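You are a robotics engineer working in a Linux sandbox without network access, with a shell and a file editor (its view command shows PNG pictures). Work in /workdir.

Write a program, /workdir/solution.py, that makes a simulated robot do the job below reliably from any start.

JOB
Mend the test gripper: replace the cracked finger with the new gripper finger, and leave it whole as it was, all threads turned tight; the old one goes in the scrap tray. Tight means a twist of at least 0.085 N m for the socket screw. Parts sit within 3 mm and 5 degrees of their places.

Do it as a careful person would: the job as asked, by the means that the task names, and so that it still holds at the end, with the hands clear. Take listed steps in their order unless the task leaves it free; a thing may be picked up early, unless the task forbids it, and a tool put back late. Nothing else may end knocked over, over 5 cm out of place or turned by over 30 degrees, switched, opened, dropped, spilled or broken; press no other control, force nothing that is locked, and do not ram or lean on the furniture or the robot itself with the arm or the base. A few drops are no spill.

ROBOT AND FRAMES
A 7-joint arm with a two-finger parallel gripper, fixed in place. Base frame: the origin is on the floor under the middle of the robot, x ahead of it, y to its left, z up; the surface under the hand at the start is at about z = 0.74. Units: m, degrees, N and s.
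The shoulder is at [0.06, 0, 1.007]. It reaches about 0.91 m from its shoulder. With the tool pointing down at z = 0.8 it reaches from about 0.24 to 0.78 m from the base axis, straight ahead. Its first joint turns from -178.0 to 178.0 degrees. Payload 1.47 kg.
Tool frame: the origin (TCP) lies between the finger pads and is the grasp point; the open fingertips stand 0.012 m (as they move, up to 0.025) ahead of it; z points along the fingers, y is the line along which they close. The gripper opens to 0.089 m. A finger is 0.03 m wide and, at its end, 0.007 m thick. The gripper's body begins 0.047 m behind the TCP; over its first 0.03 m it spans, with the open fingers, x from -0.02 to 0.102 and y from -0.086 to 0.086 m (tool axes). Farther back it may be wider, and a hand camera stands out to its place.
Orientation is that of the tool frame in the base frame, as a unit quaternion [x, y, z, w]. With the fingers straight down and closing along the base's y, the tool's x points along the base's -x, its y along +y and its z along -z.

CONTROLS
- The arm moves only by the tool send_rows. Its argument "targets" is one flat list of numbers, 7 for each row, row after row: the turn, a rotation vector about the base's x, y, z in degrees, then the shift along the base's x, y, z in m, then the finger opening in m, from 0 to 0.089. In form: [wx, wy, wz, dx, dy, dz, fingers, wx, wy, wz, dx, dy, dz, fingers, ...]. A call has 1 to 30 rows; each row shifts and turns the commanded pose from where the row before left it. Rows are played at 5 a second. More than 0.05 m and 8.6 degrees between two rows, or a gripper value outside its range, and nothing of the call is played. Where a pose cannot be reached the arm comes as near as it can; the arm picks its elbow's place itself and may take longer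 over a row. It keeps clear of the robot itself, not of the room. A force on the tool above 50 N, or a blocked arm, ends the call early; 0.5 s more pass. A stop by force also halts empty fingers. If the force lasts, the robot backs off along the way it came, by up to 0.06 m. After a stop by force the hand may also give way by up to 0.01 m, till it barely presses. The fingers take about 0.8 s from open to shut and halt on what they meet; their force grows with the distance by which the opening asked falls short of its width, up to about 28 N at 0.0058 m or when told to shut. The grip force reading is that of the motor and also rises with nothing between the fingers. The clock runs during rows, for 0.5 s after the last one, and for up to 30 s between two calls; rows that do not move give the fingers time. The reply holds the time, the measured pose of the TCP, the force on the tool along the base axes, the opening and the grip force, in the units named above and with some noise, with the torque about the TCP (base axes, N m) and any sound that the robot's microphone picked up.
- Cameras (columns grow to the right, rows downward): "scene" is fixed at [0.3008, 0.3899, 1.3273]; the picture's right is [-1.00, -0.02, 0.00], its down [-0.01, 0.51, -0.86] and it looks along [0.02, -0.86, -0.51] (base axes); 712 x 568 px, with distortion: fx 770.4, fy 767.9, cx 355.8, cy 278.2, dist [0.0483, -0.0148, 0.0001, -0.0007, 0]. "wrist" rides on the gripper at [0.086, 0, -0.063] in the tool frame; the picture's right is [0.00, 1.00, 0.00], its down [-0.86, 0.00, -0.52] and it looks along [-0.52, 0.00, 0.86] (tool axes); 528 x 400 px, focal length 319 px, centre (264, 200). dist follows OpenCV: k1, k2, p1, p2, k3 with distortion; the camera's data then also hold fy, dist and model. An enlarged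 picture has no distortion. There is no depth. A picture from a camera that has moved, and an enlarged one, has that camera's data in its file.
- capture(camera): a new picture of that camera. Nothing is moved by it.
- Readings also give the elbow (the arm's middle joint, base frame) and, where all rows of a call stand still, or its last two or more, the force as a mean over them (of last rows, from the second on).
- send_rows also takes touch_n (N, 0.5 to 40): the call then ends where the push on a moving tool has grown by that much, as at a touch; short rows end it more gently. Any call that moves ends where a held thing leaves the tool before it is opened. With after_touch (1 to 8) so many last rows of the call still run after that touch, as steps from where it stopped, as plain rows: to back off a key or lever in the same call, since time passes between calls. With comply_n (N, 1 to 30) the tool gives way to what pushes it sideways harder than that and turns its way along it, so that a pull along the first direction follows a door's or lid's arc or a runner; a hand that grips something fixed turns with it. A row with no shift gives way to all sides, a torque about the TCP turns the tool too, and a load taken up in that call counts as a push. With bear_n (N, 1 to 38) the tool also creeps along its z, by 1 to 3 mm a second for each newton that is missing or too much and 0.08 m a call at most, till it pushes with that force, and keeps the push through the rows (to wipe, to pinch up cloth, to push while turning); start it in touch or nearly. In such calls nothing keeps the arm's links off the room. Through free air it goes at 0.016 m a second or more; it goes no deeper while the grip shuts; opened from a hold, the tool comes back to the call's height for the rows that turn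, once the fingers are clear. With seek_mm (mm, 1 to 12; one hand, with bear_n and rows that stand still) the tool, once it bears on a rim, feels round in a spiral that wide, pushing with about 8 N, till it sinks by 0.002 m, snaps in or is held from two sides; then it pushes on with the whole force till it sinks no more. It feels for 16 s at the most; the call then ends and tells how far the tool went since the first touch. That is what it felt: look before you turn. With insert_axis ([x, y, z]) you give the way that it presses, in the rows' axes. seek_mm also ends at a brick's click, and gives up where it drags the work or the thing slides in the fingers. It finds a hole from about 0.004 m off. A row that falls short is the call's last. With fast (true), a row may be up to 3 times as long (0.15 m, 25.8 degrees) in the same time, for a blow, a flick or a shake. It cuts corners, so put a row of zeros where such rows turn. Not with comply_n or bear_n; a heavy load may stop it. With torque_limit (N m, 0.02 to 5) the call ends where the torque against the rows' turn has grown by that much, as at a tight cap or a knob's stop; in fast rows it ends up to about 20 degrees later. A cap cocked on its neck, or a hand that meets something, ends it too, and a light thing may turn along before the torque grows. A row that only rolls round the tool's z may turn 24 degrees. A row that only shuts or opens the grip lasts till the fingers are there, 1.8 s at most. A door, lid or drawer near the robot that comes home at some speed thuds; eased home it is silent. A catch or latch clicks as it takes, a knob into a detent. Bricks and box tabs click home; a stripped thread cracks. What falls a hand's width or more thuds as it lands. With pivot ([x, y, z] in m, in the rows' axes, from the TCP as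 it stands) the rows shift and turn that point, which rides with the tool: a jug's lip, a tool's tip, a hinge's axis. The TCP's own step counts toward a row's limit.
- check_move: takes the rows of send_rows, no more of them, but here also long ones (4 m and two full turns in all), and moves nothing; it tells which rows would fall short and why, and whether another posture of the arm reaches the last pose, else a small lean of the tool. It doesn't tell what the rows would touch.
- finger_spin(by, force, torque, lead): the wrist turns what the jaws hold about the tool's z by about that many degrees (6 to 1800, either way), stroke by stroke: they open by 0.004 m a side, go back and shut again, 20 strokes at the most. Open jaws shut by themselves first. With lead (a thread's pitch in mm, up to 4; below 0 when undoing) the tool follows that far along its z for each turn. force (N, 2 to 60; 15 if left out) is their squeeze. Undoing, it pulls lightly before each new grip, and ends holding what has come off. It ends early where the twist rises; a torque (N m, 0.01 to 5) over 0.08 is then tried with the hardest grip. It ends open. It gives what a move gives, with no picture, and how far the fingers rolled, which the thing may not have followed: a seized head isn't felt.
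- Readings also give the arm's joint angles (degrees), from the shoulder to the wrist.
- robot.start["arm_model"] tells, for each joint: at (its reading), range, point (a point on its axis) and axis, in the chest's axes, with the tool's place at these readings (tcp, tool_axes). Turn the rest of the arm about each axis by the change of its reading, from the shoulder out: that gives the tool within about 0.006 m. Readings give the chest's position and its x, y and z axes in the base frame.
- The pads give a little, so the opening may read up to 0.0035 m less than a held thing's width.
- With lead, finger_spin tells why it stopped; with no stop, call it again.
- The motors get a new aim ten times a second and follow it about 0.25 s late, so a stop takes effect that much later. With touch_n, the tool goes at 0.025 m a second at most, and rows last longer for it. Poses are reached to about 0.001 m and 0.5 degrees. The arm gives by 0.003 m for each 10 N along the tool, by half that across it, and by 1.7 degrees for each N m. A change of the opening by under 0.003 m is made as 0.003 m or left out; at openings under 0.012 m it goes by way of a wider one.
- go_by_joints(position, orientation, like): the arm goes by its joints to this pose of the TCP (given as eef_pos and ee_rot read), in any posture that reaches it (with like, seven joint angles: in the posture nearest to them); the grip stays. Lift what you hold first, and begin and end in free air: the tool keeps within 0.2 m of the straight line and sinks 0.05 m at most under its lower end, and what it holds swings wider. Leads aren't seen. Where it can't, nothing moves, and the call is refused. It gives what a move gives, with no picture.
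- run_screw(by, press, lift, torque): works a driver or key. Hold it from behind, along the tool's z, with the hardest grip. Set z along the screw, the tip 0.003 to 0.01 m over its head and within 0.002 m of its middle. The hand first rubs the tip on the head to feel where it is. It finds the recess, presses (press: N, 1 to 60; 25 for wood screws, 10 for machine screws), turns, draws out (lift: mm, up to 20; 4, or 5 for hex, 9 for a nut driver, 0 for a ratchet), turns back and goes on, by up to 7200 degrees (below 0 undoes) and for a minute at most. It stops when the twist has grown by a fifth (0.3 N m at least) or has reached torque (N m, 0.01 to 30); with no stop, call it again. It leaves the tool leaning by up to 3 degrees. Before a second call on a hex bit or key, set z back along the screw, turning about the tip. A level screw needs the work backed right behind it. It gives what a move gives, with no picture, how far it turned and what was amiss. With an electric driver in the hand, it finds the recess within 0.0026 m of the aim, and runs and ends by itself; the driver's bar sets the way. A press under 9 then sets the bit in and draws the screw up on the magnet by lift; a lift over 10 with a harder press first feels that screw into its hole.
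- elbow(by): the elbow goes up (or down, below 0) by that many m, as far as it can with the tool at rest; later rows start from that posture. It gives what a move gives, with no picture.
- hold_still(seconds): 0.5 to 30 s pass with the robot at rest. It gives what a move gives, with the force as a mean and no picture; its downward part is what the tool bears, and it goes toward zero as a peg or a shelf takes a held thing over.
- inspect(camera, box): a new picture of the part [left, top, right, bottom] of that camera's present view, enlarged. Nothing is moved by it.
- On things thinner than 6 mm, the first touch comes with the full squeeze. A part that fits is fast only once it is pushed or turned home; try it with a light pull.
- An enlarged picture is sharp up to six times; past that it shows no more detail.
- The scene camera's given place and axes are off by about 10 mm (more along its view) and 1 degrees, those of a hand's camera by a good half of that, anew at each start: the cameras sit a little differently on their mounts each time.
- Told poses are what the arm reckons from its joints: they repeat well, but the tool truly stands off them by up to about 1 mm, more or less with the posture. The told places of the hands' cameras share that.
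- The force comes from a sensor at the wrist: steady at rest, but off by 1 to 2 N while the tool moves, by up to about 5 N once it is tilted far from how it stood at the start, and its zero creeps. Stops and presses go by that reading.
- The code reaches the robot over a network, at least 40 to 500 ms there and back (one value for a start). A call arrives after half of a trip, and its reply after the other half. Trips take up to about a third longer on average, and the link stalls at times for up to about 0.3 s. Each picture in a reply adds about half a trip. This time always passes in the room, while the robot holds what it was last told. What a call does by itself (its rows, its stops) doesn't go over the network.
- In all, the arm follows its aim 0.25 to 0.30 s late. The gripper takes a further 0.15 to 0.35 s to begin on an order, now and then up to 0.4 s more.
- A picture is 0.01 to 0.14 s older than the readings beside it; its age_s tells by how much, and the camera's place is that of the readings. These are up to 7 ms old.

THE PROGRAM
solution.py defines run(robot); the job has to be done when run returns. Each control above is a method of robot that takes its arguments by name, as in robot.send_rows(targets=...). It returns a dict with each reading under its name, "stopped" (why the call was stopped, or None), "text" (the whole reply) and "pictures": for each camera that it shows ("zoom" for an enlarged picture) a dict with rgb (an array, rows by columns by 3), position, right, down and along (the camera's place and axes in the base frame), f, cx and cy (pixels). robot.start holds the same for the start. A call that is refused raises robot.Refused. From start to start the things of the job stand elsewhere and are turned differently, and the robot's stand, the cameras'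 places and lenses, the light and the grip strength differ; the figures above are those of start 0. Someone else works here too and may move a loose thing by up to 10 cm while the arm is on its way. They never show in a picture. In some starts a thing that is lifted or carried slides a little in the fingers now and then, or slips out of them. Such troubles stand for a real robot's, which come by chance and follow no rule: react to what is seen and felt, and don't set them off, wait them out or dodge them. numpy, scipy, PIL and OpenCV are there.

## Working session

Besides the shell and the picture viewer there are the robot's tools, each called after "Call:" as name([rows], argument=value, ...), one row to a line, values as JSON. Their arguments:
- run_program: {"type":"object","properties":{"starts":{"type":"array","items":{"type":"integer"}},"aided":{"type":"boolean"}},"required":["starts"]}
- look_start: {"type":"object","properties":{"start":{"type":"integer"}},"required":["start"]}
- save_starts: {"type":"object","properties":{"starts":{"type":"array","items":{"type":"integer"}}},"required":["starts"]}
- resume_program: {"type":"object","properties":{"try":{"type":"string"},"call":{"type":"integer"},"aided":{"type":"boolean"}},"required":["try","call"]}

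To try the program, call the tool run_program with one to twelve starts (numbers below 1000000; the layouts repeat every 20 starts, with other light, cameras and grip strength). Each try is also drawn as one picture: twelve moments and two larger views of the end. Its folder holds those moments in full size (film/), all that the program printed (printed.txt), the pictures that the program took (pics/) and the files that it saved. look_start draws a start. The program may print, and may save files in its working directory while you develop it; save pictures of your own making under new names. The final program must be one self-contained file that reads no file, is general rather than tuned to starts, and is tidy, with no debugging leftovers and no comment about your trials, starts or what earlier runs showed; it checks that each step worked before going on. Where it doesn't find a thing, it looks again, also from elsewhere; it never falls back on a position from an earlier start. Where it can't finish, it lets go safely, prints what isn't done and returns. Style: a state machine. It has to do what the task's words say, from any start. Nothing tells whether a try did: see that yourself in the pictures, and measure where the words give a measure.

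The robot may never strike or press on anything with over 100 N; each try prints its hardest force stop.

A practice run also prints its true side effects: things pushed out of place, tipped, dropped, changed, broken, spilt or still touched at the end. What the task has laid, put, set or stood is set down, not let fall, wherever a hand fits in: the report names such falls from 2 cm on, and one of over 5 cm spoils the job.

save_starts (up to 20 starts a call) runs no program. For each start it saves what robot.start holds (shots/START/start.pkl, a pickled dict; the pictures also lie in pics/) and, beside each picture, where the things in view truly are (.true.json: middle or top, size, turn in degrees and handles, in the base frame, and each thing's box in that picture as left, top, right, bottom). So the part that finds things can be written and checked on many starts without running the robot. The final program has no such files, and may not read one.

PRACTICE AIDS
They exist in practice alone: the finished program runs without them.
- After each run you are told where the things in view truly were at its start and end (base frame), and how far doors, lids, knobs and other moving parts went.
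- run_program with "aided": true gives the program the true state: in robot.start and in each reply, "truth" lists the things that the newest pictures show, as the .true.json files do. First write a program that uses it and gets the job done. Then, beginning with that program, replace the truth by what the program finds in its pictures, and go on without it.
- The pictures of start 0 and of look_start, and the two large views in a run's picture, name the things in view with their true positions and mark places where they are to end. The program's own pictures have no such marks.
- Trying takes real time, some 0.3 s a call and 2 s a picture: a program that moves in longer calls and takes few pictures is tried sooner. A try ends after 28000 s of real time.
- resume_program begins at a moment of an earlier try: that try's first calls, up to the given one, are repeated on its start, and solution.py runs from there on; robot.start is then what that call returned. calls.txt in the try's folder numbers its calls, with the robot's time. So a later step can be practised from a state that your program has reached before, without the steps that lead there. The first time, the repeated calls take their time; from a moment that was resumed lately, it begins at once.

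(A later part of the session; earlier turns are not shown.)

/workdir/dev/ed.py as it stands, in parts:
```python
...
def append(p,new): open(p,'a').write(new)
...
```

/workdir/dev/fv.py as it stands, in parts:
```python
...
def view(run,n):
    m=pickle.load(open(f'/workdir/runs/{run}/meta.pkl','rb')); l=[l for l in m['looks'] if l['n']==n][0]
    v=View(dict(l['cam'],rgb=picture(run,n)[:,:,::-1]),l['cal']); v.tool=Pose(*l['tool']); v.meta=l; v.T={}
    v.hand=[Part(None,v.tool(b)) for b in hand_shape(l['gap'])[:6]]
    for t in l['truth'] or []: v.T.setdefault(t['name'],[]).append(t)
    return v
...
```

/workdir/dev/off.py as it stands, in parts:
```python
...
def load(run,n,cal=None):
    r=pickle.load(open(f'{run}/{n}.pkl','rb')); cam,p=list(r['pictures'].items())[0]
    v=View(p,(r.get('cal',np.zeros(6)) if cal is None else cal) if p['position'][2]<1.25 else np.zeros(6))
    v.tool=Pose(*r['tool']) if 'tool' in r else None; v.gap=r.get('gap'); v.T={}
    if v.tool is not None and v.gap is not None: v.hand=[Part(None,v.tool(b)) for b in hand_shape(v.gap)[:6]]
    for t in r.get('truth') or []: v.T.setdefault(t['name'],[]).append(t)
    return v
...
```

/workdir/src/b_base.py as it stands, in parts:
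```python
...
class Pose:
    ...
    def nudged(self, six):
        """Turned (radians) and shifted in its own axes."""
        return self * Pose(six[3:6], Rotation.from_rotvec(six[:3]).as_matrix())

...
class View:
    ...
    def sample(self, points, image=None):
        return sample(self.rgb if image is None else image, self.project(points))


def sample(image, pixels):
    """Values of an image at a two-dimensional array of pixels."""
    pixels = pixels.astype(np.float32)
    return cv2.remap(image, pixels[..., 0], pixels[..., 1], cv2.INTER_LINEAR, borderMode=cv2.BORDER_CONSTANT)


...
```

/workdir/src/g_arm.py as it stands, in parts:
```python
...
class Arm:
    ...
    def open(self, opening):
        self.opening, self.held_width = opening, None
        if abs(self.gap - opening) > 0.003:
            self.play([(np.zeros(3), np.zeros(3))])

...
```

View /workdir/dev/m.png

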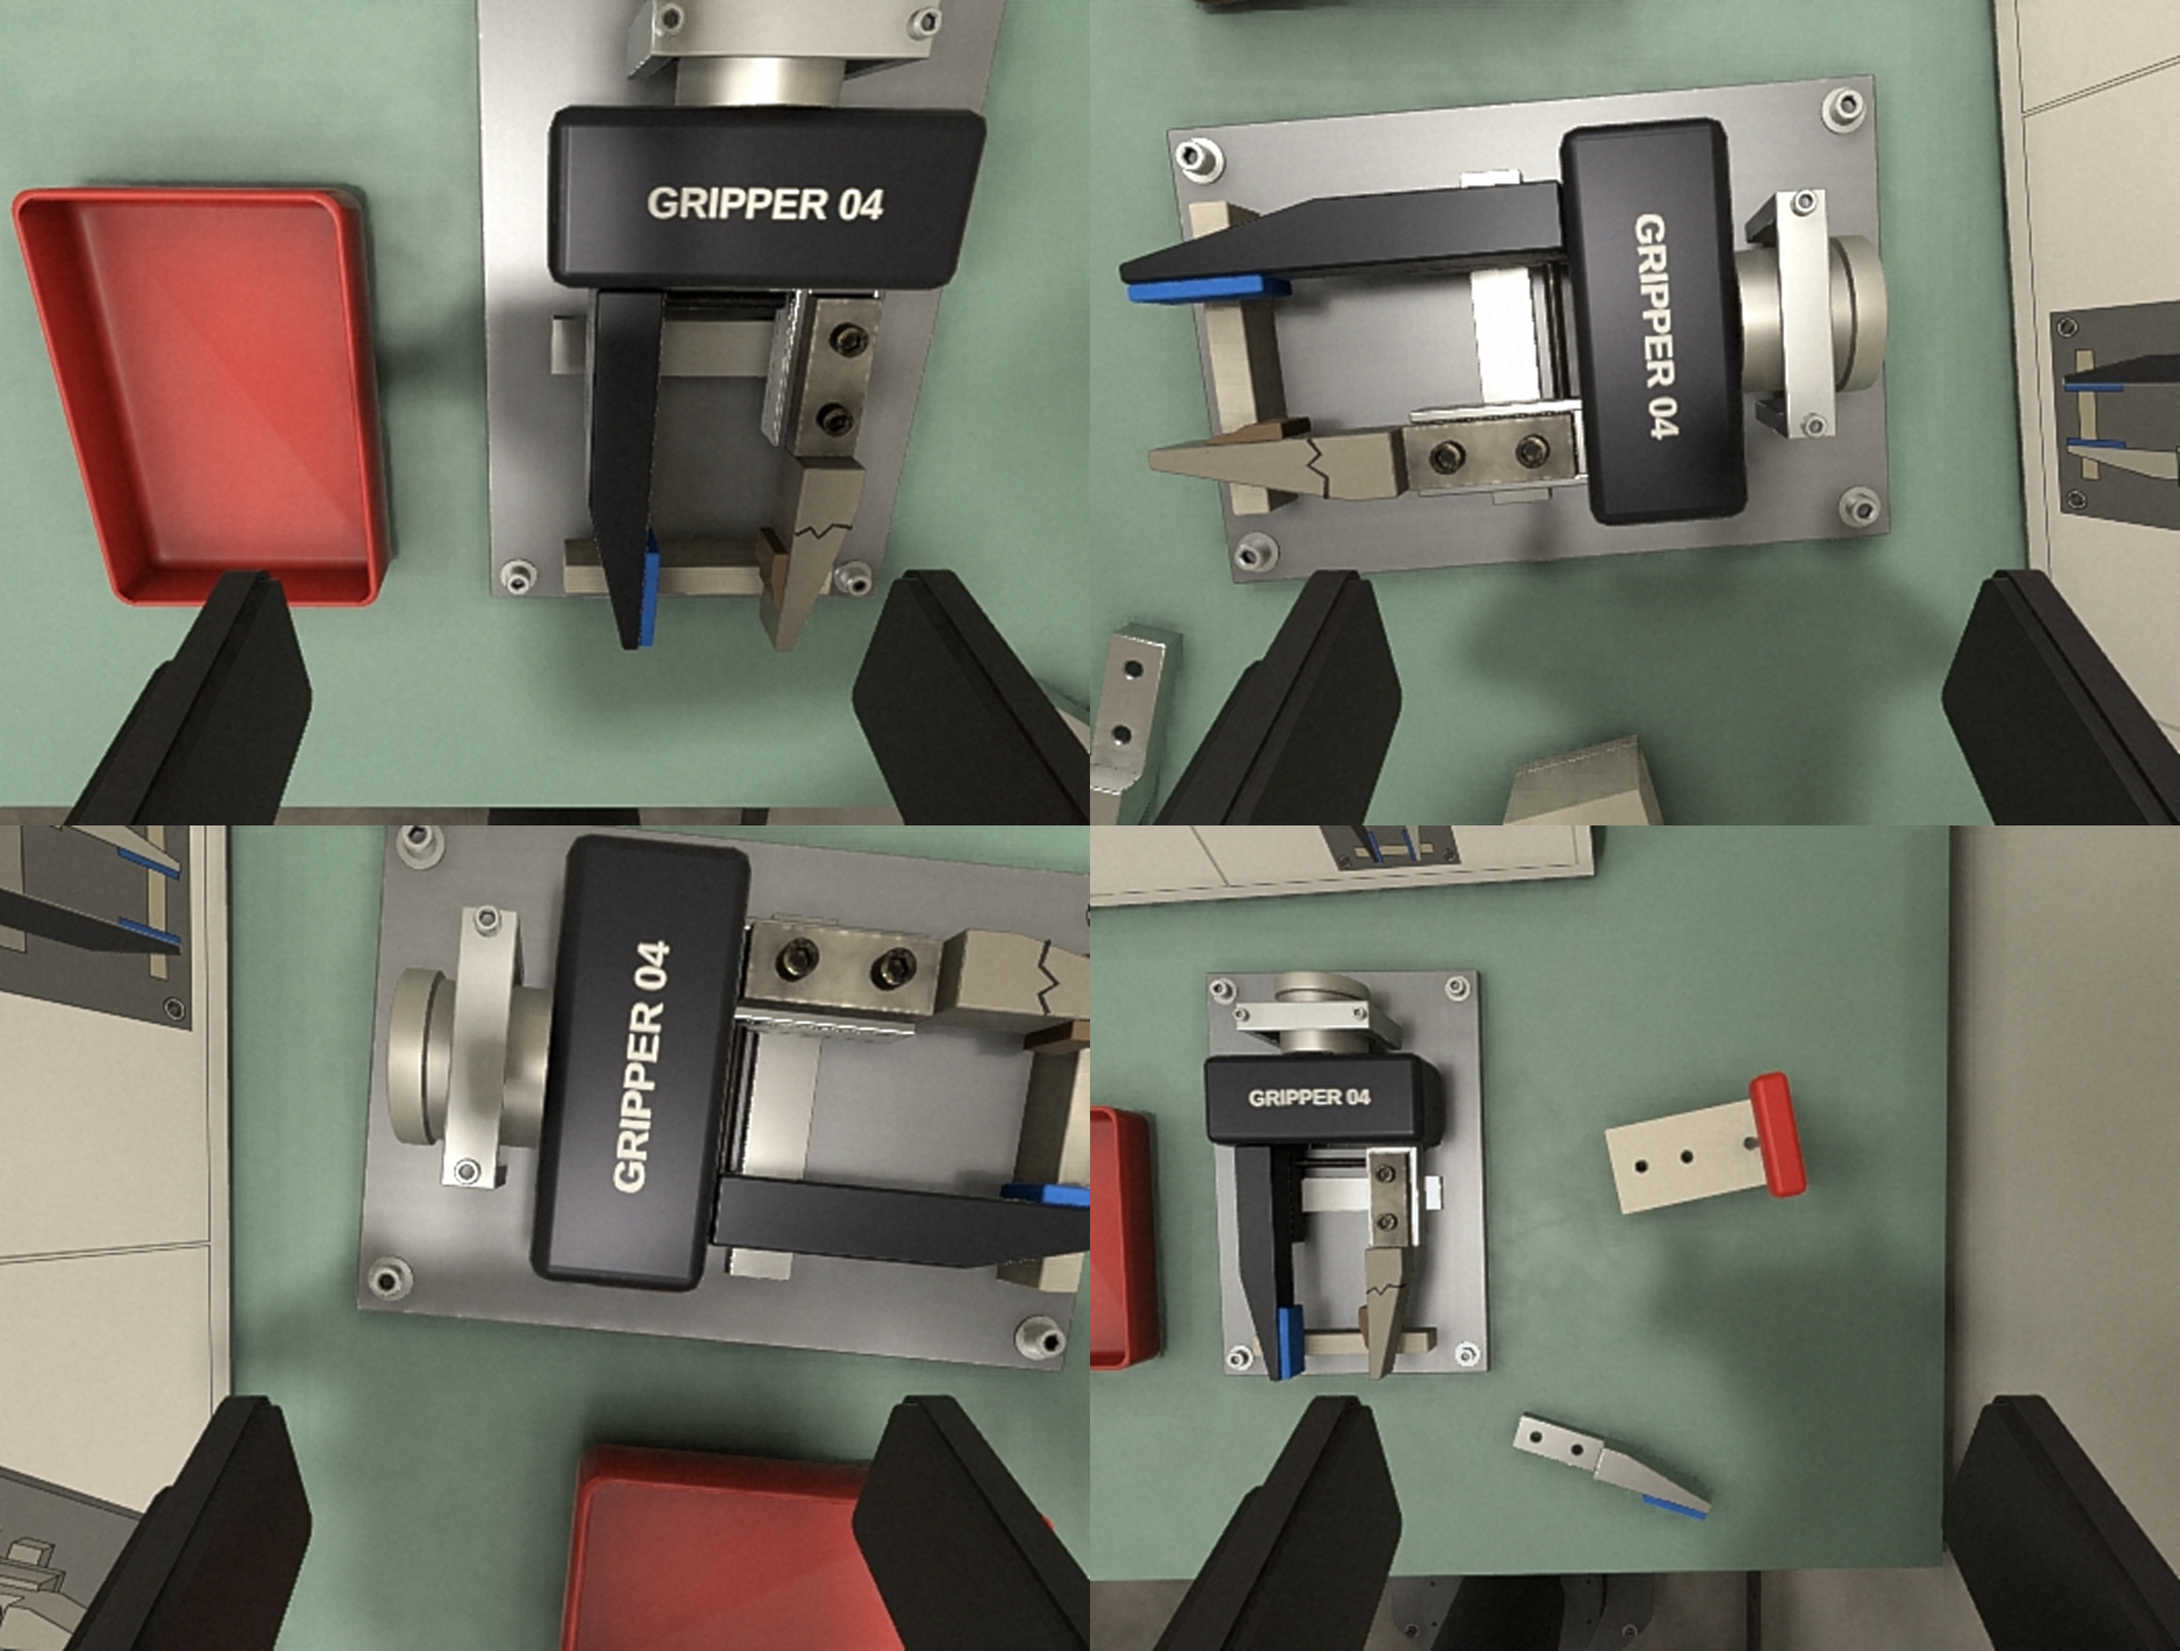

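```bash
cd /workdir; cat > /tmp/g2.py <<'E'
exec(open('/workdir/dev/fv.py').read().split("if __name__")[0])
run='015_start3'
m=pickle.load(open(f'/workdir/runs/{run}/meta.pkl','rb'))
cal=m['looks'][30]['cal']
print([(l['n'],l['tag'][:6],round(l['gap'],3),int(l['cam']['f'])) for l in m['looks'] if l['cam']['f']<400 and l['gap']<0.08])
ims=[]
for l in [m['looks'][10]]+[l for l in m['looks'] if l['tag']=='scrap_old' and l['cam']['f']<400][-1:]+[l for l in m['looks'] if l['tag']=='insert_screw' and l['cam']['f']<400][:1]:
    v=view(run,l['n']); v.pose=v.told.nudged(cal)
    x=np.arange(-0.03,0.03,0.0001); z=np.arange(-0.04,0.04,0.0001)
    g=np.stack(np.broadcast_arrays(x[None,:],l['gap']/2,z[:,None]),-1)
    im=np.clip(v.sample(v.tool(g))[:,:,::-1]*2.2,0,255).astype(np.uint8).copy()
    for k in range(0,801,50): cv2.line(im,(0,k),(600,k),(0,255,255) if k==400 else (255,128,0),1)
    for k in range(0,601,50): cv2.line(im,(k,0),(k,800),(0,255,255) if k==300 else (255,128,0),1)
    ims.append(im)
cv2.imwrite('/workdir/dev/m.png',np.hstack(ims))
E
python3 /tmp/g2.py
```

```text
[(39, 'undo', 0.016, 318), (47, 'undo', 0.016, 318), (97, 'undo', 0.016, 318), (106, 'undo', 0.016, 318), (153, 'stow_k', 0.016, 318), (163, 'stow_k', 0.016, 318), (184, 'insert', 0.01, 318), (206, 'insert', 0.01, 318), (224, 'scrap_', 0.02, 360), (225, 'scrap_', 0.02, 318), (238, 'fit_ne', 0.02, 318), (260, 'tighte', 0.016, 318), (268, 'tighte', 0.016, 318), (323, 'tighte', 0.016, 318), (330, 'tighte', 0.016, 318), (373, 'stow_k', 0.016, 318), (381, 'stow_k', 0.016, 318)]
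```

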